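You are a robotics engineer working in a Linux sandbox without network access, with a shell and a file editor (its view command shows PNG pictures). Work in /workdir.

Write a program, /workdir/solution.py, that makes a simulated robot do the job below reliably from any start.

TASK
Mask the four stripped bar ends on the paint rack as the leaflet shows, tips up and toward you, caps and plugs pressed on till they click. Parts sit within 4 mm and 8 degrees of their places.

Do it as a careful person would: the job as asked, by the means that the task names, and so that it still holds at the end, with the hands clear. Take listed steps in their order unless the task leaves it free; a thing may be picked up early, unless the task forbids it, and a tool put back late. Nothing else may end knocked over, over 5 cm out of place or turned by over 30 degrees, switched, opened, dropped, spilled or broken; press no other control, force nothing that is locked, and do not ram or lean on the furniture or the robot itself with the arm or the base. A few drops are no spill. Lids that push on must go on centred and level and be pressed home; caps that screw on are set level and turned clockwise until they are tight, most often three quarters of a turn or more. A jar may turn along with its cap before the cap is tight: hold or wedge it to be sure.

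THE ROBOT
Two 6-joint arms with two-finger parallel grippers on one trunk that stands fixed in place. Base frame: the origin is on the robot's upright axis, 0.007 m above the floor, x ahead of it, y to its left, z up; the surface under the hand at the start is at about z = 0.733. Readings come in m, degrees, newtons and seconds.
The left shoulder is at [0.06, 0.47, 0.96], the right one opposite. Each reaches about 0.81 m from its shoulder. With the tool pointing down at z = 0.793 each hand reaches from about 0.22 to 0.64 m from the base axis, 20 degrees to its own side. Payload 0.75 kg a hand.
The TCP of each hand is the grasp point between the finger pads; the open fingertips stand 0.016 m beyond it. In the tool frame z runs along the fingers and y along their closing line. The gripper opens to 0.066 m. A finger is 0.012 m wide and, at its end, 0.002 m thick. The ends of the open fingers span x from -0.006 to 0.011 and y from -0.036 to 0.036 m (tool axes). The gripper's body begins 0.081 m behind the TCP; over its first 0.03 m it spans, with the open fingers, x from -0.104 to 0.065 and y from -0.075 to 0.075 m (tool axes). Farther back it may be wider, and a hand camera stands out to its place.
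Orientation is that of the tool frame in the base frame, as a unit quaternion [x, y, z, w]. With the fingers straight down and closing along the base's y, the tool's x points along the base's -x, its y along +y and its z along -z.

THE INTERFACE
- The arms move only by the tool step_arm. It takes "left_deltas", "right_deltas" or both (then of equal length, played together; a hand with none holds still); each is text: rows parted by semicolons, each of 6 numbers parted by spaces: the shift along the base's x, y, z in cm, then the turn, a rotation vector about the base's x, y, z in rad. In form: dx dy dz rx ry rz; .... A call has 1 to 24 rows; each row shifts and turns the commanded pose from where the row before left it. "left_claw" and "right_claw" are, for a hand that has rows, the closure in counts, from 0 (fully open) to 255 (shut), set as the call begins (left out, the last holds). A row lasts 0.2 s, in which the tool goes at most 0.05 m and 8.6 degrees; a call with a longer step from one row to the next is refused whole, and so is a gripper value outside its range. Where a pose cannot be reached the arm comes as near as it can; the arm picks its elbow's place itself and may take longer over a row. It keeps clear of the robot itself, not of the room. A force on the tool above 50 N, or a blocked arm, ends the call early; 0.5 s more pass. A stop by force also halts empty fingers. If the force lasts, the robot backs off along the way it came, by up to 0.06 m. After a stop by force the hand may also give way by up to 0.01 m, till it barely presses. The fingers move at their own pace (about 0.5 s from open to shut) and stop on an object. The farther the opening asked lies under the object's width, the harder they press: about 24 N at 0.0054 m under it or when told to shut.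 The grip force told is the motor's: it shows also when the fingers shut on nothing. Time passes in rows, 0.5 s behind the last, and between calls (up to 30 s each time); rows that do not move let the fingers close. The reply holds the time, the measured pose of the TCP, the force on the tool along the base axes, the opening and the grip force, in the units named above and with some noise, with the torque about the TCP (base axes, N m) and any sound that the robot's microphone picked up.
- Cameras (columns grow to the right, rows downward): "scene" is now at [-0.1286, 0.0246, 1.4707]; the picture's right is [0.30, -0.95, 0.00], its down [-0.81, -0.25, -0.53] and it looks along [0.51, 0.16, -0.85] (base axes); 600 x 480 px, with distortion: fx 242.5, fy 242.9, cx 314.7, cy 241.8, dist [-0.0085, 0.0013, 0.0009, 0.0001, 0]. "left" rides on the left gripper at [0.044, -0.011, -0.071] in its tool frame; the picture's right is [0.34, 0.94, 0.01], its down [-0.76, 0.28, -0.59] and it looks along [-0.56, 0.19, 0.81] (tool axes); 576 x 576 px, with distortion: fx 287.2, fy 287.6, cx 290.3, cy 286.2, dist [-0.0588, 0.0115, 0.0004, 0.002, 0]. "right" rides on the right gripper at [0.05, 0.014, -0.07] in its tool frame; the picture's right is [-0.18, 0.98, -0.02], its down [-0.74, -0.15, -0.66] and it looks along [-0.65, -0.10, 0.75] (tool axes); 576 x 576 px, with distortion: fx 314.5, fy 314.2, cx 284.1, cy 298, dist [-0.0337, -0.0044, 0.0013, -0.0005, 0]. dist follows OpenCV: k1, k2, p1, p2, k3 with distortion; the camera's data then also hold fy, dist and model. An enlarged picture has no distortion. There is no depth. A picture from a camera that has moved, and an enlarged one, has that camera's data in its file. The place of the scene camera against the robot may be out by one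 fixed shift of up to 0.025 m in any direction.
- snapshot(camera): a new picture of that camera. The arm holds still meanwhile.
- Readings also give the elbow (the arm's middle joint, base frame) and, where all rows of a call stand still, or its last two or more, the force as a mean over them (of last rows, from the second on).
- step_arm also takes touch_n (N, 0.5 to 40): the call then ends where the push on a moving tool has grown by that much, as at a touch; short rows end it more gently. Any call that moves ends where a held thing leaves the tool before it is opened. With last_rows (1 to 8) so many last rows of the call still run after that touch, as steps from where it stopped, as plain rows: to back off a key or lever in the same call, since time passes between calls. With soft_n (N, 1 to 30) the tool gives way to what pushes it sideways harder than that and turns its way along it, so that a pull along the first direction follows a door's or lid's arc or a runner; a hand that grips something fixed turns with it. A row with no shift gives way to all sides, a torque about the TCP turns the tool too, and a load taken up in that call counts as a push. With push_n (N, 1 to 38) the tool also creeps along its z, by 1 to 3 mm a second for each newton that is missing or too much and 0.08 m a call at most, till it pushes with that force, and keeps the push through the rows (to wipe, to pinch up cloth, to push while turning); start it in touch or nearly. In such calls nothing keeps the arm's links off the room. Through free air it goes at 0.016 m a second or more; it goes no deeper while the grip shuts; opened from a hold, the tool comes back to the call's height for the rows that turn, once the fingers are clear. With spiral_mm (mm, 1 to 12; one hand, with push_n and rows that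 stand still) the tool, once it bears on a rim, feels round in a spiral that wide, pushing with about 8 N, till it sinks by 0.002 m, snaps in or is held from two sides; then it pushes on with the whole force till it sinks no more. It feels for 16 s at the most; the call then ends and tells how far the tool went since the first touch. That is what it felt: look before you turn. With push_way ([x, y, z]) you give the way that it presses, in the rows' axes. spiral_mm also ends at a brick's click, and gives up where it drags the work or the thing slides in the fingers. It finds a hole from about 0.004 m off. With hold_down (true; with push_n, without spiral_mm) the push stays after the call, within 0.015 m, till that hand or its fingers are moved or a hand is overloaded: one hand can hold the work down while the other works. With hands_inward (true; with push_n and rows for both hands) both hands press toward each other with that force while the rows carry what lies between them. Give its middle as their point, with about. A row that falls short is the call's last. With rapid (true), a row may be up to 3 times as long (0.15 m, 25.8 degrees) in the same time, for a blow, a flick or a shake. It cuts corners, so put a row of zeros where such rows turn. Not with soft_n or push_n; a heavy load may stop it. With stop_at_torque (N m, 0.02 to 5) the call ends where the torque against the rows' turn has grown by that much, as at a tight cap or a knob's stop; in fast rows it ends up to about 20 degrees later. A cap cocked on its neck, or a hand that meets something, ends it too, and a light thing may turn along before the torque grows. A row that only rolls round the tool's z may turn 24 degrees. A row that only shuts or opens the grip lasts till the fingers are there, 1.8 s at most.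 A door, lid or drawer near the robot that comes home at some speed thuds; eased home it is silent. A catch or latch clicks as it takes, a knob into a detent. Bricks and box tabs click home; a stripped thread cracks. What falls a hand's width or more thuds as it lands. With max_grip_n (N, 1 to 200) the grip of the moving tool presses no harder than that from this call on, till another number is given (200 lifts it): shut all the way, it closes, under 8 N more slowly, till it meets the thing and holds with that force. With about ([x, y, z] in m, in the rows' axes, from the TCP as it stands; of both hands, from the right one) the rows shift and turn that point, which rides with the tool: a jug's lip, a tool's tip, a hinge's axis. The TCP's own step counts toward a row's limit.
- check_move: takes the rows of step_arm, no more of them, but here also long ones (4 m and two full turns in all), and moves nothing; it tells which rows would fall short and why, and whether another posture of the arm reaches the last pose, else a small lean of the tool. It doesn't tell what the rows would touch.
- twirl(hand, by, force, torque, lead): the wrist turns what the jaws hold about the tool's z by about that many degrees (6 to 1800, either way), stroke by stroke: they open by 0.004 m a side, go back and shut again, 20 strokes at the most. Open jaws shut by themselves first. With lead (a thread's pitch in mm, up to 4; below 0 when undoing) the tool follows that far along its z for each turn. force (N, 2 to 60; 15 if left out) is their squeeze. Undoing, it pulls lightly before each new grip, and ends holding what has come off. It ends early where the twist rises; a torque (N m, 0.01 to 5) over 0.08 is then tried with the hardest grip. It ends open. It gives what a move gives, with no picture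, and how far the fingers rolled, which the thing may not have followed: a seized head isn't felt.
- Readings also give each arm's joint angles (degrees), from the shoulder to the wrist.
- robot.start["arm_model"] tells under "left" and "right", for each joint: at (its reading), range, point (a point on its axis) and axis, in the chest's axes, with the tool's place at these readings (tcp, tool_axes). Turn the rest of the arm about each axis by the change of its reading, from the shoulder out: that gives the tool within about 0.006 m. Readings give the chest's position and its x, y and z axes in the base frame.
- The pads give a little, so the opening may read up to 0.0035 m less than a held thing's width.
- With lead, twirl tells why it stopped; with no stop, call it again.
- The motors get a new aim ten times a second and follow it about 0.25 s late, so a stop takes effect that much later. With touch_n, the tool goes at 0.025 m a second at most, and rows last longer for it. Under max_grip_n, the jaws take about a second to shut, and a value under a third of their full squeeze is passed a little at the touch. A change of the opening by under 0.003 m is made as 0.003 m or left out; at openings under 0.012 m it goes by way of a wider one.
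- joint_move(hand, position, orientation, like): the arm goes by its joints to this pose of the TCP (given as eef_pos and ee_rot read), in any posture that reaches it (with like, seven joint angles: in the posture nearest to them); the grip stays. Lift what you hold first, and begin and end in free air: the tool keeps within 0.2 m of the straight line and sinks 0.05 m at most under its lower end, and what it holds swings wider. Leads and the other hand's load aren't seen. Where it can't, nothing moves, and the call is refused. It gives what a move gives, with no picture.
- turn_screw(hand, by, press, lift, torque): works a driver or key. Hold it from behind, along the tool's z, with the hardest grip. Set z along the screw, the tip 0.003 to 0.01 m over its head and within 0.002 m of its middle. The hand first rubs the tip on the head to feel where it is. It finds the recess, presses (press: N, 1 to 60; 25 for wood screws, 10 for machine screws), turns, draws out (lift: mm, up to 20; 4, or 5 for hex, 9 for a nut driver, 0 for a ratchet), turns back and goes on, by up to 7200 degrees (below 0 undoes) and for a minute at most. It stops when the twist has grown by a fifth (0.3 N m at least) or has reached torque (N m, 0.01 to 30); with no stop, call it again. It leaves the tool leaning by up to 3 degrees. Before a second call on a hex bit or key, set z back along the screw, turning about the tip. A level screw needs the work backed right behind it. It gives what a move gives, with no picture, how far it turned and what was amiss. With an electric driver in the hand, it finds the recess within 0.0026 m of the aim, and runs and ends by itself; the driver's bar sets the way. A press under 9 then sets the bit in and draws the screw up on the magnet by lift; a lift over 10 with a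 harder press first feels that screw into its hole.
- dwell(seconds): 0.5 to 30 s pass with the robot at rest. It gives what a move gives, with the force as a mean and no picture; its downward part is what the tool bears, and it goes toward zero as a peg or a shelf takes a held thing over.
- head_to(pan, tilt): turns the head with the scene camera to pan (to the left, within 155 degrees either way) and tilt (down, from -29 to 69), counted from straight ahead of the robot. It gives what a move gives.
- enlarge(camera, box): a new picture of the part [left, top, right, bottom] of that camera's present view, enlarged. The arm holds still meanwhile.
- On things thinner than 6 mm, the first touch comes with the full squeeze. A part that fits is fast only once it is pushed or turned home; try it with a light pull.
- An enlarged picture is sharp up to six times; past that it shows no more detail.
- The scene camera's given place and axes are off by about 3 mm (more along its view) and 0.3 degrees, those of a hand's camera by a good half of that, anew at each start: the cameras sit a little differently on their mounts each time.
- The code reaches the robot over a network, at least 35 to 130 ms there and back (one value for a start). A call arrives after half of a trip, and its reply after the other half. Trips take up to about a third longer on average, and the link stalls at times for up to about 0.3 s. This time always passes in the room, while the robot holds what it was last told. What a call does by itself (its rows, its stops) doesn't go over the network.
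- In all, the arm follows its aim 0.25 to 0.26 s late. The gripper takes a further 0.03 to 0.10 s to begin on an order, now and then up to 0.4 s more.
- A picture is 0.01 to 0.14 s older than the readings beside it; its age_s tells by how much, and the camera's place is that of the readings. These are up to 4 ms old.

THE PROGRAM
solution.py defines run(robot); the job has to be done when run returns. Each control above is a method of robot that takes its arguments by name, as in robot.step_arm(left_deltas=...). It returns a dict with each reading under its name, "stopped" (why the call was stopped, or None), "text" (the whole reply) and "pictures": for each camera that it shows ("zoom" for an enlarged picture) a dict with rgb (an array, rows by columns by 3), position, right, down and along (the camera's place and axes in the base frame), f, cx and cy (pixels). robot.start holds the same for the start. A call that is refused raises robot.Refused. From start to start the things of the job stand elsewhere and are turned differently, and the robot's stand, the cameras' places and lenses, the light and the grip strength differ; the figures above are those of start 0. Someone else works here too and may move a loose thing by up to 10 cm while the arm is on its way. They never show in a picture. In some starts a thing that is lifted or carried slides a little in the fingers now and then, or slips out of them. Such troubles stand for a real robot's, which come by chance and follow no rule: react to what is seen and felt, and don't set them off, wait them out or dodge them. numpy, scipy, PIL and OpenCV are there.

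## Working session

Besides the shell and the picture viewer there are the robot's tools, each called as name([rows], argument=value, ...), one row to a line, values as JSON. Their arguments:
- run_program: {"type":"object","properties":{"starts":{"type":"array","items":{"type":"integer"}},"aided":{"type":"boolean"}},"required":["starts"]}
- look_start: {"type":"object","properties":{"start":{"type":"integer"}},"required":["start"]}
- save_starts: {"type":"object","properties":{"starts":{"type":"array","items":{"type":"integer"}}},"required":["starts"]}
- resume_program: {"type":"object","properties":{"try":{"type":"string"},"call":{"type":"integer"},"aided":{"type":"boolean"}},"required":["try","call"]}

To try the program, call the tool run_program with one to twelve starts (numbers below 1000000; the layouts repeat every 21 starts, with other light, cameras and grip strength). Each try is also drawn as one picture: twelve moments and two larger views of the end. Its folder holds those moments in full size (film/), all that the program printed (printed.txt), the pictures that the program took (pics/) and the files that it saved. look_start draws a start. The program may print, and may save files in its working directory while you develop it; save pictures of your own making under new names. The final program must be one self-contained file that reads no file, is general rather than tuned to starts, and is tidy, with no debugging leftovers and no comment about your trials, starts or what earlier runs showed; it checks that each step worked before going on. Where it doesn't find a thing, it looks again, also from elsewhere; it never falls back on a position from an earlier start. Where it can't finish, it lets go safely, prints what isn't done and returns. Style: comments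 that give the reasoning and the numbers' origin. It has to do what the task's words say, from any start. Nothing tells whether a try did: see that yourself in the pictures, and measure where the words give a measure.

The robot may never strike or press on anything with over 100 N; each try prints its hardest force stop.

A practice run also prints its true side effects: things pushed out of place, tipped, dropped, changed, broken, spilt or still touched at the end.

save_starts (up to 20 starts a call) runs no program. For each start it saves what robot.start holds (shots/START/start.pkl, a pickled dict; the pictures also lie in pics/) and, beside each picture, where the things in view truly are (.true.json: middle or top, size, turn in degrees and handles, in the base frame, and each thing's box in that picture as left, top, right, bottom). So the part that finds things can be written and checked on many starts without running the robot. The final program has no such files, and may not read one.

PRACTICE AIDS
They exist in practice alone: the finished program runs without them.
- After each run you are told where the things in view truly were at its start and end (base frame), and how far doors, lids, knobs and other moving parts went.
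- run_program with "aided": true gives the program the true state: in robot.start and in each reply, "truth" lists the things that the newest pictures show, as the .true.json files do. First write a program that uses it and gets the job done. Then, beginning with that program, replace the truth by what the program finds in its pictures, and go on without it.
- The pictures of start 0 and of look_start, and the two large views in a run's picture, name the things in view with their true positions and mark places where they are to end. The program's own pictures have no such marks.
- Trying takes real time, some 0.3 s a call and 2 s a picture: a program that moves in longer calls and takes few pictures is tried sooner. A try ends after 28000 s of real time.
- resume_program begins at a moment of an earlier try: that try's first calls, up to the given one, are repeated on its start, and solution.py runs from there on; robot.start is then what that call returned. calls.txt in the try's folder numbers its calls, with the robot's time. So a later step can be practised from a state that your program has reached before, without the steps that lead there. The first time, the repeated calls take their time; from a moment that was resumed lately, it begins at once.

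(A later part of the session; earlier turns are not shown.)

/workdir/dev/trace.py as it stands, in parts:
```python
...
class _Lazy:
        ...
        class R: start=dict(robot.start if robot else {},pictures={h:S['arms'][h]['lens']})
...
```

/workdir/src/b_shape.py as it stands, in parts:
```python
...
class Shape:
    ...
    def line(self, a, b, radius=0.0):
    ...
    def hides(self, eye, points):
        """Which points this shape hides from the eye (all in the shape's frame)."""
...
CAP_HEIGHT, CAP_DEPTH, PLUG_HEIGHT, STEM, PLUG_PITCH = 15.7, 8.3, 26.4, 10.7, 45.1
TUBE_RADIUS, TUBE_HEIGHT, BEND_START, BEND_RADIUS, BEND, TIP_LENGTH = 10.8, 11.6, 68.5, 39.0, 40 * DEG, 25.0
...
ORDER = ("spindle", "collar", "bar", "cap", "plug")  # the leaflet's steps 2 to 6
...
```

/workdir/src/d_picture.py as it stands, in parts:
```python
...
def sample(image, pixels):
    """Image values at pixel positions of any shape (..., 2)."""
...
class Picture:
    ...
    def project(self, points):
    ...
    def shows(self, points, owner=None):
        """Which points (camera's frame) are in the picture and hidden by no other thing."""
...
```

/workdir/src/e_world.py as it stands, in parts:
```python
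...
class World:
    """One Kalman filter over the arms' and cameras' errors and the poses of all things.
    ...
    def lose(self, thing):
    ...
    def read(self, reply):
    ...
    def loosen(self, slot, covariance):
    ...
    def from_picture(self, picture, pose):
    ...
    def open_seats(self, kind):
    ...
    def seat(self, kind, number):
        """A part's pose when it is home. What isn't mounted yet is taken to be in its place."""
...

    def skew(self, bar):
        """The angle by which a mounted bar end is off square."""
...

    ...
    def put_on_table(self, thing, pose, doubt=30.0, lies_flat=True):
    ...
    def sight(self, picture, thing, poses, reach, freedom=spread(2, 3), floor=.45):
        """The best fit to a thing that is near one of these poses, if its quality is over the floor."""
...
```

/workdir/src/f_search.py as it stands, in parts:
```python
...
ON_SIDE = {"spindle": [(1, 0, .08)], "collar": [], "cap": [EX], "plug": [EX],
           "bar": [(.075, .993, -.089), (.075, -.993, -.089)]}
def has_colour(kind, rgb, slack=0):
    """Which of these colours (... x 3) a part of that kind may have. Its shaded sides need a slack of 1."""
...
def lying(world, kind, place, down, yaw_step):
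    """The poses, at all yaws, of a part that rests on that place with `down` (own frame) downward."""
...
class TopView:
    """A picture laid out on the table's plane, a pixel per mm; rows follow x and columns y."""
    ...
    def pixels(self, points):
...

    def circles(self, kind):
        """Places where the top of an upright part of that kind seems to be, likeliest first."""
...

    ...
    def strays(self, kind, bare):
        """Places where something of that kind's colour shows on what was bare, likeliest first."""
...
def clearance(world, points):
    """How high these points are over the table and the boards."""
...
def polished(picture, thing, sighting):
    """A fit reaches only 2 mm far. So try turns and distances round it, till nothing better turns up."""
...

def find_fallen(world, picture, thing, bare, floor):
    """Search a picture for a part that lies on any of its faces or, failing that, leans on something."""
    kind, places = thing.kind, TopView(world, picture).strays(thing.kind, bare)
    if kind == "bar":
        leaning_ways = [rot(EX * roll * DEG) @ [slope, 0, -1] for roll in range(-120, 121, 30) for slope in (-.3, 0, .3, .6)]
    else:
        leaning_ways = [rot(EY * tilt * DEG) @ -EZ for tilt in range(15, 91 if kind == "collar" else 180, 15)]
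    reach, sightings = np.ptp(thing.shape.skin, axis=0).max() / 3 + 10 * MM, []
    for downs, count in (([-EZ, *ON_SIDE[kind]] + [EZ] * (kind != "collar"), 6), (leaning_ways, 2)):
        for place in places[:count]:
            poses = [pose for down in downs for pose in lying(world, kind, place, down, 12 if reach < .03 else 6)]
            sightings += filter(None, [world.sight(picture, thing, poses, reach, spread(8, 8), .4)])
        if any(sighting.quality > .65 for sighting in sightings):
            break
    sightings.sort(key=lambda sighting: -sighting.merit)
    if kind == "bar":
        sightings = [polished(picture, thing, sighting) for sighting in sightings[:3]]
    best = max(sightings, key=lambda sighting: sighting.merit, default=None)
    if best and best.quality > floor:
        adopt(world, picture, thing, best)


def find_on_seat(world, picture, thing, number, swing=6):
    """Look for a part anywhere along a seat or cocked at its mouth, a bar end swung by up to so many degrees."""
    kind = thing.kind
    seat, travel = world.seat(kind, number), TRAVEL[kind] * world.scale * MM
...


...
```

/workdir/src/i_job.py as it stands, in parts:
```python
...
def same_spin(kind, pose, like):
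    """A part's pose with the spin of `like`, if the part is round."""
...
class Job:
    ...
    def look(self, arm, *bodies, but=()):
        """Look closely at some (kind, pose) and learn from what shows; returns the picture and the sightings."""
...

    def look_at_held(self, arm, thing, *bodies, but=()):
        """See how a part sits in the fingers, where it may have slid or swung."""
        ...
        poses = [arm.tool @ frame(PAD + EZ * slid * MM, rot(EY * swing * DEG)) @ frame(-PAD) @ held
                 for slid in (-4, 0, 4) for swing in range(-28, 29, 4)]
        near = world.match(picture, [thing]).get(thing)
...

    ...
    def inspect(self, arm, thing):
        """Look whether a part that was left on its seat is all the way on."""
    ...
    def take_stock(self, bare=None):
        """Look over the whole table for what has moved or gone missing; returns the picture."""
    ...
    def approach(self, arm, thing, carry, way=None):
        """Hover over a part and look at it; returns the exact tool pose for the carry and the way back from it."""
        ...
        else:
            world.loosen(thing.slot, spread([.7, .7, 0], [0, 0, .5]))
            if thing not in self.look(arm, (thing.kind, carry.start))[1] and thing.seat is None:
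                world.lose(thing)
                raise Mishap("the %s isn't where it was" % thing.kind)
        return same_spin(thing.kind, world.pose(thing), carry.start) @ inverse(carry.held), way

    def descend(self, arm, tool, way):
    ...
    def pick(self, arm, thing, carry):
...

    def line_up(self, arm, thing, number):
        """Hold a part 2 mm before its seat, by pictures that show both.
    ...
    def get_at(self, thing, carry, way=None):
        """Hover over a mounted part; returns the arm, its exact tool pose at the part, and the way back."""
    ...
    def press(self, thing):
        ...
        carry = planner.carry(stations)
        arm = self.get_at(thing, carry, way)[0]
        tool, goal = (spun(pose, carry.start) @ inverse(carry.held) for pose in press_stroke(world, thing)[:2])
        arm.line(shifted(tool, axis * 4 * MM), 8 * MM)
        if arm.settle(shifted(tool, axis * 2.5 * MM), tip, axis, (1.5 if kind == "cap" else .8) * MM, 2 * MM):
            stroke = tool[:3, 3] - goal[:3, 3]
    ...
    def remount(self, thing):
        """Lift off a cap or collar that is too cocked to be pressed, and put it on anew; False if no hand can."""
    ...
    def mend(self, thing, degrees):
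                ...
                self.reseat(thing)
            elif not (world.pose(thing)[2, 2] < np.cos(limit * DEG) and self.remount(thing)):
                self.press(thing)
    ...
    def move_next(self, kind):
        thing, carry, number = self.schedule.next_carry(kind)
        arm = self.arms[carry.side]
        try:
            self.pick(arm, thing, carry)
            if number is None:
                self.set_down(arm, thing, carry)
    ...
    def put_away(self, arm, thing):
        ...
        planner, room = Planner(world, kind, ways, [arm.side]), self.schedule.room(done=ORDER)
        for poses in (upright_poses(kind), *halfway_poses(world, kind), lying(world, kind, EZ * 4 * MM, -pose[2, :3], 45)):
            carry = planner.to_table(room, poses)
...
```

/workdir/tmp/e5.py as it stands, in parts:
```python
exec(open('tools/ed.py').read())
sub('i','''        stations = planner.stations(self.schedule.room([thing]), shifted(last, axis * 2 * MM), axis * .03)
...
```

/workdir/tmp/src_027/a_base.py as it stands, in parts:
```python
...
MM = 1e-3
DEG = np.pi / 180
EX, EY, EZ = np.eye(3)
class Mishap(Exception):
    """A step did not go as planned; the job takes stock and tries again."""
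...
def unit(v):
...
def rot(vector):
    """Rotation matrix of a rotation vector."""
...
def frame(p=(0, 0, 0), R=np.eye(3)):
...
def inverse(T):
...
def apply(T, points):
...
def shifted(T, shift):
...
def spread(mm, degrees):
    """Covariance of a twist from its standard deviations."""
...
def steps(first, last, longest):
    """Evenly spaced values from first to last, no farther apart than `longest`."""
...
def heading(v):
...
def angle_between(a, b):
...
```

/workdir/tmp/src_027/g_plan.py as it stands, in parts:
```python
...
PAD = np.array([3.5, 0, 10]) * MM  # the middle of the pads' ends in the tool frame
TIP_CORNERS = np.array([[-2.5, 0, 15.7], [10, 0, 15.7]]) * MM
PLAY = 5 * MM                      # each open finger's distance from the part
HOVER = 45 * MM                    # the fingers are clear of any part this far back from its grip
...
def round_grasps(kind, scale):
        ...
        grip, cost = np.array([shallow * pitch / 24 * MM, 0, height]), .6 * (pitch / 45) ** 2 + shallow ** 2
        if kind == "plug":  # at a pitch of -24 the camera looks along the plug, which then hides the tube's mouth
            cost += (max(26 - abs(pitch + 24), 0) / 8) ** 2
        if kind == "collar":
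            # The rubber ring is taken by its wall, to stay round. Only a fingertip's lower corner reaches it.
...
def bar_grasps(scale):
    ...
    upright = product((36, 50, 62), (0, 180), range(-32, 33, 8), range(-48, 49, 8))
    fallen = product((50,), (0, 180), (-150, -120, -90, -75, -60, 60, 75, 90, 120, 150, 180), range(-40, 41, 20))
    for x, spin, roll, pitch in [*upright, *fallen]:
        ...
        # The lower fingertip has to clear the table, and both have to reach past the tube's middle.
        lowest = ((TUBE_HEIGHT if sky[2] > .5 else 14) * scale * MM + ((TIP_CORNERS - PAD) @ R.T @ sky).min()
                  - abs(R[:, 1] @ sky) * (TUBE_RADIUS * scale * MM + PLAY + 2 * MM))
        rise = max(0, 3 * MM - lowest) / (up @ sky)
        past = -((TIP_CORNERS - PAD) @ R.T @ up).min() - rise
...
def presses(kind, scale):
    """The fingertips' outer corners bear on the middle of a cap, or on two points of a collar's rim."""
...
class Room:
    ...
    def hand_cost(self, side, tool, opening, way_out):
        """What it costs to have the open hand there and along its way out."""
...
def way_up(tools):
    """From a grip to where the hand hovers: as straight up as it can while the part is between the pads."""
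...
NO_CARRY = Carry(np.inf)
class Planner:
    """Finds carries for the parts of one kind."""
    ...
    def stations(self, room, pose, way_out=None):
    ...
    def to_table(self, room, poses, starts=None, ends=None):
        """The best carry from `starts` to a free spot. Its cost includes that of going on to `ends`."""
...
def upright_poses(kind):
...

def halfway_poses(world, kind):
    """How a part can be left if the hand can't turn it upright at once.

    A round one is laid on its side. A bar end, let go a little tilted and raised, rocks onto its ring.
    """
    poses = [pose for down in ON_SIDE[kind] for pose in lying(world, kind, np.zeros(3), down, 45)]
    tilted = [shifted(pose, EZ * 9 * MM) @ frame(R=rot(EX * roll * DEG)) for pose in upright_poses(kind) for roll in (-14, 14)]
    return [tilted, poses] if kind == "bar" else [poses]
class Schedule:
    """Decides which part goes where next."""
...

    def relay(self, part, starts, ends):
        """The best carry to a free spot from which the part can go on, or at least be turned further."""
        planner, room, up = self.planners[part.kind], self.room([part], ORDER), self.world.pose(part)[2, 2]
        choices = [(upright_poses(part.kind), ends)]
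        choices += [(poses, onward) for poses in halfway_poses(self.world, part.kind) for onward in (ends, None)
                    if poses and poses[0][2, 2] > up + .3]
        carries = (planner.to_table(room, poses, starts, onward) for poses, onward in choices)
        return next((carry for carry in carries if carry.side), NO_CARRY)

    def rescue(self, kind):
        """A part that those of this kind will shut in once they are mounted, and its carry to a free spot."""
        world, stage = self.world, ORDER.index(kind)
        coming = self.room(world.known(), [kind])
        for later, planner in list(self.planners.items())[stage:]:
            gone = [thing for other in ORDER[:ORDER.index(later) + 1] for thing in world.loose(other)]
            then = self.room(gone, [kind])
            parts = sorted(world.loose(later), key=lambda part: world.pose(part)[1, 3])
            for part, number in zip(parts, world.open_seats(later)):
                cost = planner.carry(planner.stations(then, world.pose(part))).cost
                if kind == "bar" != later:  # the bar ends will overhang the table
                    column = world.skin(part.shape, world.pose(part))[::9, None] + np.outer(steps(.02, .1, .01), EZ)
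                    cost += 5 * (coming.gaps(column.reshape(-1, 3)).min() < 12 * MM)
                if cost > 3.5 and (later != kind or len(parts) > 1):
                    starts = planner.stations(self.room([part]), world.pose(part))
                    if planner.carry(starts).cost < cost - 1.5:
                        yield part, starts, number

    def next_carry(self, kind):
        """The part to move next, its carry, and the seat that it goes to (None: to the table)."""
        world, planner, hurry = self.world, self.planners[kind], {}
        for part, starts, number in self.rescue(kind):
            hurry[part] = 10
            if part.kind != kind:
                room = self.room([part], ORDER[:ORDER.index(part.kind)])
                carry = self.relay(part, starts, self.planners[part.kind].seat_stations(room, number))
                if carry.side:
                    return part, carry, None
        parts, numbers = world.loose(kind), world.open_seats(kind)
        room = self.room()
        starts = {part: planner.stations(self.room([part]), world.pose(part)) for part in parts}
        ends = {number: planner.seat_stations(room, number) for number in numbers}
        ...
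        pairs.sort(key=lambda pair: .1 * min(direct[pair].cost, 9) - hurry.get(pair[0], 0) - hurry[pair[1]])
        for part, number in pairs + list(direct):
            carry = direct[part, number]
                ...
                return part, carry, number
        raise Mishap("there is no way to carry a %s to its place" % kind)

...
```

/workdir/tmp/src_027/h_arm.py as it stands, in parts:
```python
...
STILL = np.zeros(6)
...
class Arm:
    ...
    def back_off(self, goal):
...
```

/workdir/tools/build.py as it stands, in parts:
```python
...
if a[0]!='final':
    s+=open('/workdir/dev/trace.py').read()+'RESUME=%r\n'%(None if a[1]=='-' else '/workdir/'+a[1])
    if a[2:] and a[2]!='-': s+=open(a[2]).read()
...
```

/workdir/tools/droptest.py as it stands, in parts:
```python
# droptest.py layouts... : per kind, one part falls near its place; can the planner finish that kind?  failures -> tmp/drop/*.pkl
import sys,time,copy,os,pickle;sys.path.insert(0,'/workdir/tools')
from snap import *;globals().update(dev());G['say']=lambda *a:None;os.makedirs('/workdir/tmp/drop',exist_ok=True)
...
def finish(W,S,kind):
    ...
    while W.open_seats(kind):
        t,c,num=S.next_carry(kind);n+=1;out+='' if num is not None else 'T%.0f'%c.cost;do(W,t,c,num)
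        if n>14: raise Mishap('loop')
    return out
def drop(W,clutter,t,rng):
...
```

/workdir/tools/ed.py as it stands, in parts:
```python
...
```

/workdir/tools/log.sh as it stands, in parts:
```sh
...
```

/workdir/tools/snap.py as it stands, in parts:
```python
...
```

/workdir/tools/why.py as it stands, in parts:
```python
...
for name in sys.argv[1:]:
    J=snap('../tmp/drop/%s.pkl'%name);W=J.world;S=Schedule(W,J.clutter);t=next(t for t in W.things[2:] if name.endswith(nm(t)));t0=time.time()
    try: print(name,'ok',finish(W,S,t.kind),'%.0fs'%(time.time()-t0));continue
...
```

View /workdir/tmp/v.png

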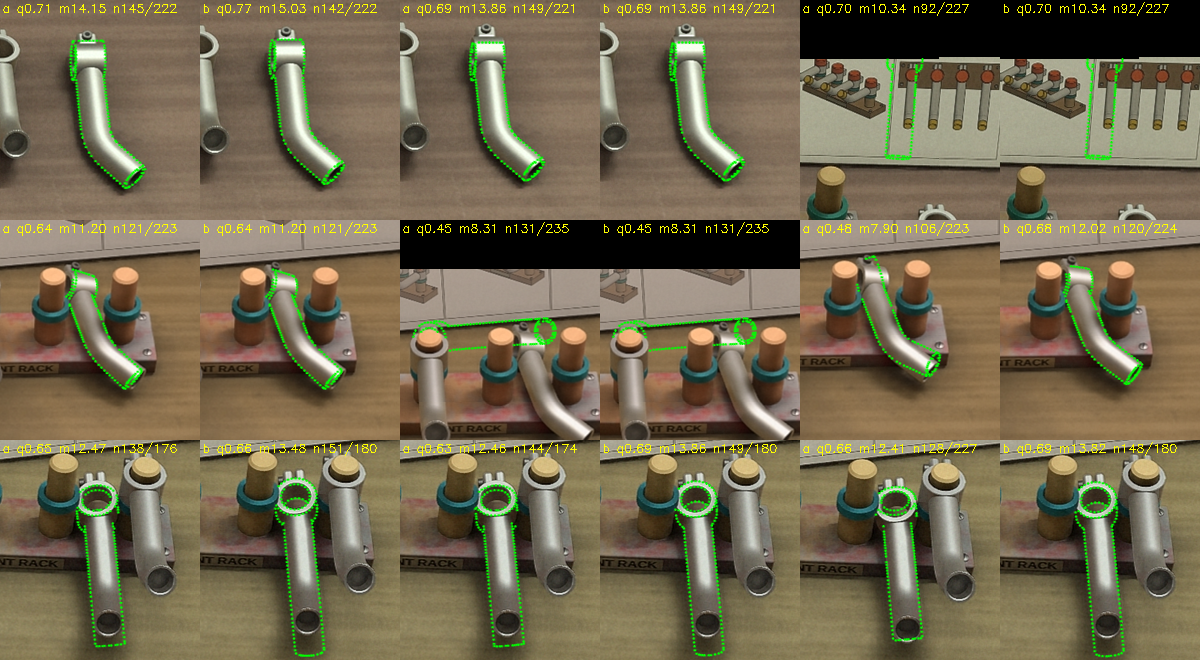

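```bash
cd /workdir && export OMP_NUM_THREADS=1 && cat > tmp/e.py <<'EOF'
exec(open('tools/ed.py').read())
between('f','def find_fallen(','def find_on_seat(','''def find_fallen(world, picture, thing, bare, floor):
    """Search a picture for a part that lies on any of its faces or leans on something."""
    kind, view = thing.kind, TopView(world, picture)
    if kind == "bar":
        leaning_ways = [rot(EX * roll * DEG) @ [slope, 0, -1] for roll in range(-120, 121, 30) for slope in (-.3, 0, .3, .6)]
    else:
        leaning_ways = [rot(EY * tilt * DEG) @ -EZ for tilt in range(15, 91 if kind == "collar" else 180, 15)]
    reach, places, sightings = np.ptp(thing.shape.skin, axis=0).max() / 3 + 10 * MM, view.strays(kind, bare), []
    for downs, count in (([-EZ, *ON_SIDE[kind]] + [EZ] * (kind not in ("collar", "bar")), 6), (leaning_ways, 2)):
        for place in places[:count]:
            poses = [pose for down in downs for pose in lying(world, kind, place, down, 12 if reach < .03 else 6)]
            sighting = world.sight(picture, thing, poses, reach, spread(8, 8), .4)
            if sighting and view.share(bare, world.skin(thing.shape, world.from_picture(picture, sighting.pose))) > .6:
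                sightings.append(sighting)
        if any(sighting.quality > (.75 if kind == "bar" else .62) for sighting in sightings):
            break
    sightings.sort(key=lambda sighting: -sighting.merit)
    if kind == "bar":
        sightings = [polished(picture, thing, sighting) for sighting in sightings[:3]]
    best = max(sightings, key=lambda sighting: sighting.merit, default=None)
    if best and best.quality > floor:
        adopt(world, picture, thing, best)


''')
sub('f','''    def circles(self, kind):''','''    def share(self, bare, points):
        """The share of these points that show against what was bare."""
        return sample(bare, self.pixels(points) * len(bare) / self.SIZE[0]).mean()

    def circles(self, kind):''')
# ---- planning
sub('g','''        if kind == "plug":  # at a pitch of -24 the camera looks along the plug, which then hides the tube's mouth
            cost += (max(26 - abs(pitch + 24), 0) / 8) ** 2
''','''        # At a pitch of -24 the camera looks along the part, which then hides its seat and shows no tilt.
        cost += {"spindle": 0, "collar": 1.5, "cap": 4, "plug": 10.5}[kind] * max(1 - abs(pitch + 24) / 26, 0) ** 2
''')
between('g','''    def relay(self, part, starts, ends):''','''    def rescue(self, kind):''','''    def relay(self, part, starts, ends):
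        """The best carry to a free spot from which the part can go on, or else be turned further."""
        world, planner, room = self.world, self.planners[part.kind], self.room([part], ORDER)
        up, upright = world.pose(part)[2, 2], upright_poses(part.kind)

        def choices():
            yield upright, ends
            halfway = [poses for poses in halfway_poses(world, part.kind) if poses and up < .9]
            yield from ((poses, onward) for poses in halfway for onward in (ends, None)
                        if onward or poses[0][2, 2] > up + .3)
            spot = planner.to_table(room, upright) if halfway else NO_CARRY
            if spot.side:  # it stays on its side, but comes to lie better
                yield halfway[-1], planner.stations(room, spot.end)

        carries = (planner.to_table(room, poses, starts, onward) for poses, onward in choices())
        return next((carry for carry in carries if carry.side), NO_CARRY)

    def sweep(self, part):
        """The "carry" by which shut fingertips push a part that no grasp reaches about 3 cm into the open."""
        world, planner, pose = self.world, self.planners[part.kind], self.world.pose(part)
        room, around, skin = self.room(), self.room([part]), world.skin(part.shape, pose)[::3]
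        pusher, middle, ways = Planner(world, "cap", presses("cap", world.scale)), skin.mean(0), []
        for way in (rot(EZ * angle * DEG)[:, 0] for angle in range(0, 360, 20)):
            gaps = [around.tree.query(skin + way * length)[0].min() for length in steps(0, .03, .005)]
            if min(gaps) > min(gaps[0], 5 * MM) - MM:
                cost = planner.carry(planner.stations(around, shifted(pose, way * .03))).cost
                ways.append((min(cost, 12) - min(gaps[-1], .025) / .005 + way[0], way))
        for (_, way), depth, spare in product(sorted(ways, key=lambda entry: entry[0]), (.6, .35, .18), (.009, .02)):
            # The fingertips start behind the part, as if they were on top of a cap there.
            path = skin[abs((skin - middle) @ np.cross(EZ, way)) < 7 * MM]
            back = ((path - middle) @ way).min()
            heights = path[(path - middle) @ way < back + .012, 2]
            start = np.r_[(middle + way * (back - spare))[:2], heights.max() - depth * np.ptp(heights)]
            push = pusher.carry(pusher.stations(room, frame(start - EZ * CAP_HEIGHT * world.scale * MM)))
            if push.side:
                tool, stroke = push.start @ inverse(push.held), way * (spare + .025)
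                if around.hand_cost(push.side, shifted(tool, stroke), push.opening, EZ * HOVER) < 3:
                    return push._replace(held=inverse(tool) @ pose, start=pose, end=shifted(pose, stroke))
        raise Mishap("no hand can get at a %s" % part.kind)

''')
sub('g','''        """The part to move next, its carry, and the seat that it goes to (None: to the table)."""''','''        """The part to move next, its carry (if there is one), and the seat that it goes to (None: to the table)."""''')
sub('g','''        raise Mishap("there is no way to carry a %s to its place" % kind)''','''        return parts[0], NO_CARRY, None''')
# ---- job
sub('i','''    def line_up(self, arm, thing, number):''','''    def sweep(self, arm, thing, carry):
        tool, way = self.approach(arm, thing, carry)
        self.descend(arm, tool, way)
        self.world.lose(thing)
        stroke = (carry.end - carry.start)[:3, 3]
        arm.line(shifted(tool, stroke), 4 * MM, strain=STILL)
        arm.back_off(shifted(tool, way + .6 * stroke))
        self.take_stock()

    def line_up(self, arm, thing, number):''')
between('i','''        arm = self.arms[carry.side]
        try:
            self.pick(arm, thing, carry)''','''            self.pick(arm, thing, carry)
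            if number''','''        self.tries[thing, "moves"] += 1
        if self.tries[thing, "moves"] > 14:
            raise Mishap("a %s can't be brought to its place" % thing.kind)
        if not carry.side:
            carry = self.schedule.sweep(thing)
            return self.sweep(self.arms[carry.side], thing, carry)
        arm = self.arms[carry.side]
        try:
''')
sub('i','for swing in range(-28, 29, 4)]','for swing in range(-44, 45, 4)]')
between('i','''        else:
            world.loosen(thing.slot, spread([.7, .7, 0], [0, 0, .5]))''','''        return same_spin(thing.kind, world.pose(thing), carry.start)''','''        elif thing.seat is not None:
            if thing.kind == "cap" or thing not in self.look(arm, (thing.kind, carry.start))[1]:
                self.inspect(arm, thing)
        else:
            world.loosen(thing.slot, spread([.7, .7, 0], [0, 0, .5]))
            if thing not in self.look(arm, (thing.kind, carry.start))[1]:
                world.lose(thing)
            if not thing.known or np.linalg.norm((world.pose(thing) - carry.start)[:3, 3]) > 6 * MM:
                raise Mishap("the %s isn't where it was" % thing.kind)
''')
sub('i','''        elif thing.seat is not None:
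            if thing.kind == "cap" or thing not in self.look(arm, (thing.kind, carry.start))[1]:
                self.inspect(arm, thing)
        else:
            world.loosen(thing.slot, spread([.7, .7, 0], [0, 0, .5]))
            if thing not in self.look(arm, (thing.kind, carry.start))[1]:
                world.lose(thing)
            if not thing.known or np.linalg.norm((world.pose(thing) - carry.start)[:3, 3]) > 6 * MM:
                raise Mishap("the %s isn't where it was" % thing.kind)
''','''        elif thing.seat is not None:
            if world.is_cocked(thing, 5) and thing.kind == "cap" or not self.sees(arm, thing):
                self.inspect(arm, thing)
        else:
            if not self.sees(arm, thing):
                world.lose(thing)
            if not thing.known or np.linalg.norm((world.pose(thing) - carry.start)[:3, 3]) > 6 * MM:
                raise Mishap("the %s isn't where it was" % thing.kind)
''')
sub('i','''    def look_at_held(self''','''    def sees(self, arm, thing):
        """Look closely at a part; returns whether it shows about where it was."""
        self.world.loosen(thing.slot, spread([.7, .7, 0], [0, 0, .5]))
        return thing in self.look(arm, (thing.kind, self.world.pose(thing)))[1]

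    def look_at_held(self''')
sub('e','''    def skew(self, bar):''','''    def is_cocked(self, thing, degrees):
        return angle_between(self.pose(thing)[:3, 2], self.seat(thing.kind, thing.seat)[:3, 2]) > degrees * DEG

    def skew(self, bar):''')
sub('i','''        arm = self.get_at(thing, carry, way)[0]
''','''        arm = self.get_at(thing, carry, way)[0]
        if kind == "cap" and self.tries[thing] == 1 and world.is_cocked(thing, 10):
            return  # this second view bears out that it has to be put on anew
''')
sub('i','''            elif not (world.pose(thing)[2, 2] < np.cos(limit * DEG) and self.remount(thing)):''','''            elif not (self.tries[thing] > (thing.kind == "cap") and world.is_cocked(thing, limit) and self.remount(thing)):''')
sub('dev/trace.py',"'drag',","'sweep',")
sub('tools/droptest.py',"""t,c,num=S.next_carry(kind);n+=1;out+='' if num is not None else 'T%.0f'%c.cost;do(W,t,c,num)""","""t,c,num=S.next_carry(kind);n+=1
        if not c.side: c=S.sweep(t);d=unit((c.end-c.start)[:3,3]);out+='S%.0f'%(heading(d)/DEG);W.put_on_table(t,shifted(c.start,d*.027),1)
        else: out+='' if num is not None else 'T%.0f'%c.cost;do(W,t,c,num)""")
EOF
python tmp/e.py; (python tools/why.py 2bar0 7spindle3 7plug3 11spindle1 > tmp/a.txt 2>&1 & python tools/why.py 11bar3 14plug0 15bar2 301spindle2 > tmp/b.txt 2>&1; wait); cat tmp/a.txt tmp/b.txt; python tools/stock.py $(cat tmp/cases.txt) 300:619 304:523 2>&1 | tr '\n' ' ' | sed 's/  */ /g;s/\[ /[/g;s/ \]/]/g;s/missing \[\] //g;s/known 1 //g;s/ m [0-9.]*//g;s/ x \[[^]]*\]//g;s/ \(3[01][0-9]:\)/\n\1/g'
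```

```text
Still running in the background as job /tmp/bash_jobs.1000/c1f0349c5fa9 (pid 9386).
```

```bash
cd /workdir; J=/tmp/bash_jobs.1000/c1f0349c5fa9; cat $J/rc $J/stdout $J/stderr 2>&1 | cut -c1-250; ps aux --sort=-%cpu | head -4 | cut -c1-200; cat tmp/a.txt tmp/b.txt
```

```text
cat: /tmp/bash_jobs.1000/c1f0349c5fa9/rc: No such file or directory
USER       PID %CPU %MEM    VSZ   RSS TTY      STAT START   TIME COMMAND
root         1  0.3  0.3  66088 14212 ?        S<Ll Jan04   2:07 /process_api --firecracker-init --addr 0.0.0.0:2024 --max-ws-buffer-size 32768 --block-local-connections --log-vsock-port 5002 --contro
2bar0 [0.287 0.291 0.749] x [ 0.3  0.9 -0.1] z [-0.9  0.3  0.1] reachable ways 306 grasp 0.6 alone 0.6 [(115, 'holder3'), (126, 'plug2'), (139, 'cap2')] rack [0.624 0.048] 269s
7spindle3 [0.709 0.07  0.747] x [ 0.  -0.1 -1. ] z [-0.3  1.  -0.1] reachable ways 0 grasp inf alone inf [(59, 'rack2'), (80, 'spindle1'), (88, 'bar0')] rack [ 0.596 -0.018] 13s
7plug3 ok T6 16s
11spindle1 ok T4 23s
```

```bash
cd /workdir && export OMP_NUM_THREADS=1; kill -- -$(cat /tmp/bash_jobs.1000/c1f0349c5fa9/pid); cat > tmp/t.py <<'EOF'
import sys,re,time;sys.path.insert(0,'/workdir/tools')
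from droptest import *
name=sys.argv[1];J=snap('../tmp/drop/%s.pkl'%name);W=J.world;S=Schedule(W,J.clutter);kind=re.sub(r'\d','',name)
tt=Planner.to_table
def to_table(P,room,poses,starts=None,ends=None):
    t0=time.time();c=tt(P,room,poses,starts,ends);print('  to_table',P.kind,len(poses),'up %.2f'%poses[0][2,2],bool(starts),bool(ends),'%.1f'%c.cost,'%.0fs'%(time.time()-t0),flush=True);return c
Planner.to_table=to_table
for i in range(3):
    t0=time.time();t,c,num=S.next_carry(kind);print(nm(t),G['_s'](c),num,c.side and (c.end[:3,0].round(1),c.end[:3,2].round(1)),'%.0fs'%(time.time()-t0),flush=True)
    if not c.side: c=S.sweep(t);print('sweep',G['_s'](c),'%.0fs'%(time.time()-t0),flush=True)
    do(W,t,c,num)
    if not W.open_seats(kind): break
EOF
(timeout 100 python tmp/t.py 2bar0 > tmp/a.txt 2>&1 & timeout 100 python tmp/t.py 11bar3 > tmp/b.txt 2>&1; wait); cat tmp/a.txt tmp/b.txt
```

```text
bar2 carry(right 2.6 pitch -32 from [ 0.633 -0.226  0.736] to [ 0.63  -0.038  0.788]) 0 (array([-1. , -0.1, -0. ]), array([-0.,  0.,  1.])) 2s
bar3 carry(left 4.7 pitch 24 from [0.6   0.311 0.736] to [0.618 0.134 0.788]) 3 (array([-1. , -0.1, -0. ]), array([-0.,  0.,  1.])) 2s
  to_table bar 7 up 1.00 True True inf 1s
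  to_table bar 14 up 0.97 True True inf 1s
  to_table bar 14 up 0.97 True False inf 1s
  to_table bar 16 up 0.09 True True inf 3s
  to_table bar 7 up 1.00 False False 1.1 0s
  to_table bar 16 up 0.09 True True inf 2s
  to_table bar 7 up 1.00 True True inf 1s
  to_table bar 14 up 0.97 True True inf 1s
  to_table bar 14 up 0.97 True False inf 1s
  to_table bar 16 up 0.09 True True inf 3s
  to_table bar 7 up 1.00 False False 1.1 0s
  to_table bar 16 up 0.09 True True inf 2s
bar0 none None None 17s
sweep carry(left 2.6 pitch -59 from [0.549 0.165 0.751] to [0.544 0.198 0.751]) 19s
  to_table bar 7 up 1.00 True True inf 1s
  to_table bar 14 up 0.97 True True inf 1s
  to_table bar 14 up 0.97 True False inf 1s
  to_table bar 16 up 0.09 True True inf 9s
  to_table bar 7 up 1.00 False False 1.1 0s
  to_table bar 16 up 0.09 True True inf 11s
  to_table bar 7 up 1.00 True True inf 1s
  to_table bar 14 up 0.97 True True inf 1s
  to_table bar 14 up 0.97 True False inf 1s
  to_table bar 16 up 0.09 True True inf 9s
  to_table bar 7 up 1.00 False False 1.1 0s
  to_table bar 16 up 0.09 True True inf 11s
bar3 none None None 46s
sweep carry(right 1.8 pitch 99 from [ 0.644 -0.291  0.764] to [ 0.61  -0.291  0.764]) 48s
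  to_table bar 7 up 1.00 True True inf 1s
  to_table bar 14 up 0.97 True True inf 1s
  to_table bar 14 up 0.97 True False inf 1s
  to_table bar 16 up 0.09 True True inf 9s
  to_table bar 7 up 1.00 False False 1.1 0s
  to_table bar 16 up 0.09 True True inf 12s
  to_table bar 7 up 1.00 True True inf 1s
  to_table bar 14 up 0.97 True True inf 1s
  to_table bar 14 up 0.97 True False inf 1s
  to_table bar 16 up 0.09 True True inf 9s
  to_table bar 7 up 1.00 False False 1.1 0s
  to_table bar 16 up 0.09 True True inf 11s
bar3 none None None 49s
```

```bash
cd /workdir && export OMP_NUM_THREADS=1; cat > tmp/t2.py <<'EOF'
import sys,re,time;sys.path.insert(0,'/workdir/tools')
from droptest import *
for name in sys.argv[1:]:
    J=snap('../tmp/drop/%s.pkl'%name);W=J.world;S=Schedule(W,J.clutter);t=next(t for t in W.things[2:] if name.endswith(nm(t)));P=S.planners['bar'];room=S.room([t]);p=W.pose(t)
    print(name,'k %.3f'%W.scale,'tube h %.1f'%((apply(p,np.array([50,0,11.6])*MM*W.scale)[2]-W.table)/MM));st=P.stations(room,p)
    for i,h in enumerate(P.ways.held):
        T=inverse(h);roll=np.degrees(np.arctan2(T[1,2],-T[2,2]))
        if 45<abs(roll)<70 and (p@T)[2,2]<-.3 and h[0,0]<0:
            tool=p@T;print('  roll %.0f pitch %.0f open %.0f'%(roll,np.degrees(np.arcsin(T[0,2])),P.ways.openings[i]/MM),'own %.1f'%P.costs[0][i],'post',[round(s.cost[i,0],1) for s in st],'hand %.1f'%room.hand_cost('left',tool,P.ways.openings[i],way_up(tool)))
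EOF
timeout 100 python tmp/t2.py 2bar0 11bar3 15bar2 12bar0 | sed 's/np.float64//g' | head -40; ls tmp/drop | grep bar | tr '\n' ' '
```

```text
2bar0 k 0.950 tube h 12.6
11bar3 k 0.955 tube h 12.7
15bar2 k 0.955 tube h 12.7
0bar3.pkl 10bar0.pkl 11bar3.pkl 12bar1.pkl 13bar2.pkl 14bar2.pkl 15bar2.pkl 18bar2.pkl 19bar0.pkl 1bar0.pkl 2bar0.pkl 4bar2.pkl 6bar1.pkl 8bar2.pkl 9bar2.pkl Traceback (most recent call last):
  File "/workdir/tmp/t2.py", line 4, in <module>
    J=snap('../tmp/drop/%s.pkl'%name);W=J.world;S=Schedule(W,J.clutter);t=next(t for t in W.things[2:] if name.endswith(nm(t)));P=S.planners['bar'];room=S.room([t]);p=W.pose(t)
  File "/workdir/tools/snap.py", line 6, in <lambda>
    g['snap']=lambda f:g['_restore'](pickle.load(open('/workdir/runs/'+f,'rb')),None)
                                                 ~~~~^^^^^^^^^^^^^^^^^^^^^^^^^
FileNotFoundError: [Errno 2] No such file or directory: '/workdir/runs/../tmp/drop/12bar0.pkl'
```

```bash
cd /workdir && export OMP_NUM_THREADS=1; cat > tmp/e.py <<'EOF'
exec(open('tools/ed.py').read())
sub('g','(-150, -120, -90, -75, -60, 60, 75, 90, 120, 150, 180), range(-40, 41, 20))','(-150, -120, -90, -75, -64, -57, 57, 64, 75, 90, 120, 150), range(-40, 41, 20))')
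sub('g','''        lowest = ((TUBE_HEIGHT if sky[2] > .5 else 14) * scale * MM + ((TIP_CORNERS - PAD) @ R.T @ sky).min()
                  - abs(R[:, 1] @ sky) * (TUBE_RADIUS * scale * MM + PLAY + 2 * MM))
''','''        height, play = (TUBE_HEIGHT, PLAY) if sky[2] > .5 else (13.3, PLAY / 2)
        lowest = (height * scale * MM + ((TIP_CORNERS - PAD) @ R.T @ sky).min()
                  - abs(R[:, 1] @ sky) * (TUBE_RADIUS * scale * MM + play + 2 * MM))
''')
sub('g','''    tilted = [shifted(pose, EZ * 9 * MM) @ frame(R=rot(EX * roll * DEG)) for pose in upright_poses(kind) for roll in (-14, 14)]''',
'''    tilted = [shifted(pose, EZ * 9 * MM) @ frame(R=rot(EX * tilt * DEG)) for pose in upright_poses(kind)]''')
sub('g','''def halfway_poses(world, kind):
    """How a part can be left if the hand can't turn it upright at once.
''','''def halfway_poses(world, part):
    """How a part can be left if the hand can't turn it upright at once.
''')
sub('g','''    poses = [pose for down in ON_SIDE[kind] for pose in lying(world, kind, np.zeros(3), down, 45)]
''','''    kind, side = part.kind, np.sign(world.pose(part)[2, 1])
    poses = [pose for down in ON_SIDE[kind] if down[1] * side <= 0 for pose in lying(world, kind, np.zeros(3), down, 45)]
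''')
sub('g','rot(EX * tilt * DEG)) for pose in upright','rot(EX * 16 * side * DEG)) for pose in upright')
sub('g','halfway_poses(world, part.kind) if','halfway_poses(world, part) if')
sub('i','*halfway_poses(world, kind),','*halfway_poses(world, thing),')
sub('g','''            spot = planner.to_table(room, upright) if halfway else NO_CARRY
            if spot.side:  # it stays on its side, but comes to lie better
                yield halfway[-1], planner.stations(room, spot.end)
''','''            spot = planner.to_table(room, [upright, *halfway][-2]) if halfway else NO_CARRY
            if spot.side:  # it stays on its side, but comes to lie better for the next turn
                yield halfway[-1], planner.stations(room, spot.end)
''')
sub('g','for part, number in pairs + list(direct):','for part, number in dict.fromkeys(pairs + list(direct)):')
EOF
python tmp/e.py
(timeout 200 python -u tools/why.py 2bar0 7plug3 11spindle1 301spindle2 > tmp/a.txt 2>&1 & timeout 200 python -u tools/why.py 11bar3 14plug0 15bar2 > tmp/b.txt 2>&1; wait); cat tmp/a.txt tmp/b.txt
```

```text
2bar0 ok  2s
7plug3 ok T6 14s
11spindle1 ok T4 22s
301spindle2 ok S140T6 46s
```

```bash
cd /workdir && export OMP_NUM_THREADS=1; timeout 350 python -u tools/stock.py $(cat tmp/cases.txt) 300:619 304:523 2>&1 | tr '\n' ' ' | sed 's/  */ /g;s/\[ /[/g;s/ \]/]/g;s/missing \[\] //g;s/known 1 //g;s/ m [0-9.]*//g;s/ x \[[^]]*\]//g;s/ z \[-*0. -*0. 1.\]//g;s/ \(3[01][0-9]:\)/; \1/g'
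```

```text
300:217 collar3 q 0.74 [0.39 -0.162 0.742] 1.0s; 300:453 cap0 q 0.86 [0.448 0.033 0.743] 1.0s; 300:497 bar1 q 0.77 [0.604 -0.163 0.771] z [-0.25 0.18 0.95] 29.9s; 301:97 spindle2 q 0.79 [0.543 0.07 0.752] z [0.13 -0.99 -0.09] 2.0s; 302:47 collar0 q 0.74 [0.388 -0.179 0.737] 0.5s; 302:67 spindle2 q 0.86 [0.476 -0.015 0.754] z [-0.6 -0.8 -0.08] 2.3s; 302:415 bar2 q 0.77 [0.584 -0.263 0.753] z [-0.07 -0.99 0.09] 29.5s; 302:424 bar2 q 0.76 [0.584 -0.264 0.753] z [-0.07 -0.99 0.09] 29.9s; 304:133 spindle2 q 0.79 [0.416 0.201 0.76] z [-0.83 0.56 -0.09] 1.8s; 304:240 collar1 q 0.79 [0.505 0.071 0.743] 0.7s; 304:260 collar0 q 0.75 [0.496 -0.171 0.744] 0.7s; 304:330 0.7s; 304:419 bar3 q 0.68 [0.654 -0.073 0.774] z [0.19 -0.93 -0.31] 24.3s; 309:106 spindle0 q 0.68 [0.603 -0.321 0.755] z [-0.88 0.47 -0.08] 2.0s; 309:176 collar2 q 0.74 [0.323 0.064 0.741] 0.9s; 309:192 collar2 q 0.75 [0.324 0.067 0.74] 0.9s; 309:353 bar2 q 0.82 [0.534 0.174 0.741] z [-0.01 -0.01 1.] 6.4s; 309:581 cap0 q 0.88 [0.485 -0.168 0.741] 1.2s; 309:805 plug3 q 0.68 [0.34 -0.092 0.745] 1.1s; 310:77 0.6s; 310:247 collar3 q 0.80 [0.424 0.278 0.746] 0.7s; 310:424 missing ['collar1'] 2.8s; 310:512 1.0s; 310:852 plug0 q 0.73 [0.336 0.037 0.746] 1.3s; 300:619 0.7s; 304:523 0.7s 
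```

```bash
cd /workdir && export OMP_NUM_THREADS=1; tools/log.sh 027_start304 331 340 110 | grep "sight\|PLAN"; cat > tmp/t3.py <<'EOF'
import sys,time;sys.path.insert(0,'/workdir/tools')
from rep import *
quiet();Job.search_by_hand=lambda *a:None;si=World.sight
def sight(W,p,t,*a,**k):
    r=si(W,p,t,*a,**k)
    if r and not t.known:
        P=t.shape.skin[::7];P=apply(r.pose,P[~t.shape.hides(inverse(r.pose)[:3,3],P)]);c=sample(p.smooth,p.project(P[p.shows(P,t)]))
        print(nm(t),'q %.2f'%r.quality,W.from_picture(p,r.pose)[:3,3].round(3),'colour',[has_colour(t.kind,c,s).mean().round(2) for s in (0,.5,1)],np.median(cv2.cvtColor(np.float32(c)[:,None]/255,cv2.COLOR_RGB2HSV)[:,0],0).round(2))
    return r
World.sight=sight
for run,n in(('304',330),('310',512),('310',77)):
    J,_=at('027_start'+run,'take_stock%04d'%n);print(run);J.take_stock()
import collections
D=collections.defaultdict(list)
for f in glob.glob('/workdir/data/rep/*/cols.pkl'):
    for k,cam,n,q,c in pickle.load(open(f,'rb')):
        if q>.6: D[k,cam=='scene'].append(np.r_[[has_colour(k,c,s).mean() for s in (0,.5,1)],np.median(cv2.cvtColor(np.float32(c)[:,None]/255,cv2.COLOR_RGB2HSV)[:,0,1])])
for k in sorted(D): a=np.array(D[k]);print(k,len(a),'1%',np.percentile(a,1,axis=0).round(2),'sat 50/99',np.percentile(a[:,3],[50,99]).round(2))
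EOF
timeout 200 python tmp/t3.py; timeout 150 python -u tmp/t.py 11bar3
```

```text
 337 537.9 sight cap1 None None
 337 537.9 sight cap1 q 0.50 #63/72 [372.9 386.8 -66.1] [-25.3 -7.1 -176.9]
 337 537.9 PLAN (bar0,carry(left 4.1 pitch 8 from [0.485 0.14 0.744] to [0.4 0.24 0.744]),None) cpu 2.6
304
cap1 q 0.47 [0.605 0.007 0.826] colour [np.float64(0.34), np.float64(0.47), np.float64(0.47)] [28.8   0.25  0.6 ]
310
cap1 q 0.53 [0.565 0.089 0.823] colour [np.float64(0.09), np.float64(0.45), np.float64(0.58)] [26.9   0.37  0.61]
310
spindle3 q 0.74 [0.558 0.148 0.785] colour [np.float64(0.96), np.float64(1.0), np.float64(1.0)] [24.49  0.5   0.5 ]
('bar', False) 1469 1% [0.1  0.29 0.6  0.08] sat 50/99 [0.25 0.44]
('bar', True) 917 1% [0.41 0.63 0.86 0.1 ] sat 50/99 [0.22 0.34]
('cap', False) 932 1% [0.65 0.72 0.82 0.54] sat 50/99 [0.77 0.94]
('cap', True) 664 1% [0.84 0.95 0.97 0.63] sat 50/99 [0.76 0.91]
('collar', False) 1577 1% [0.06 0.06 0.11 0.2 ] sat 50/99 [0.51 0.7 ]
('collar', True) 617 1% [0.   0.   0.   0.18] sat 50/99 [0.38 0.58]
('plug', False) 790 1% [0.19 0.52 0.73 0.58] sat 50/99 [0.8  0.99]
('plug', True) 654 1% [0.41 0.56 0.85 0.66] sat 50/99 [0.79 0.92]
('spindle', False) 2159 1% [0.25 0.52 0.77 0.35] sat 50/99 [0.55 0.73]
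('spindle', True) 548 1% [0.52 0.77 0.83 0.38] sat 50/99 [0.51 0.63]
  to_table bar 7 up 1.00 True True inf 1s
  to_table bar 7 up 0.96 True True inf 1s
  to_table bar 7 up 0.96 True False inf 1s
  to_table bar 8 up 0.09 True True inf 13s
  to_table bar 7 up 0.96 False False 1.1 0s
  to_table bar 8 up 0.09 True True inf 31s
bar3 none None None 49s
sweep carry(right 1.8 pitch 99 from [ 0.644 -0.291  0.764] to [ 0.61  -0.291  0.764]) 52s
  to_table bar 7 up 1.00 True True inf 1s
  to_table bar 7 up 0.96 True True inf 2s
  to_table bar 7 up 0.96 True False inf 2s
  to_table bar 8 up 0.09 True True inf 15s
  to_table bar 7 up 0.96 False False 1.1 0s
  to_table bar 8 up 0.09 True True inf 32s
bar3 none None None 52s
sweep carry(right 0.7 pitch 99 from [ 0.61  -0.291  0.764] to [ 0.578 -0.302  0.764]) 55s
  to_table bar 7 up 1.00 True True inf 1s
  to_table bar 7 up 0.96 True True inf 2s
  to_table bar 7 up 0.96 True False inf 2s
  to_table bar 8 up 0.09 True True inf 14s
  to_table bar 7 up 0.96 False False 1.1 0s
```

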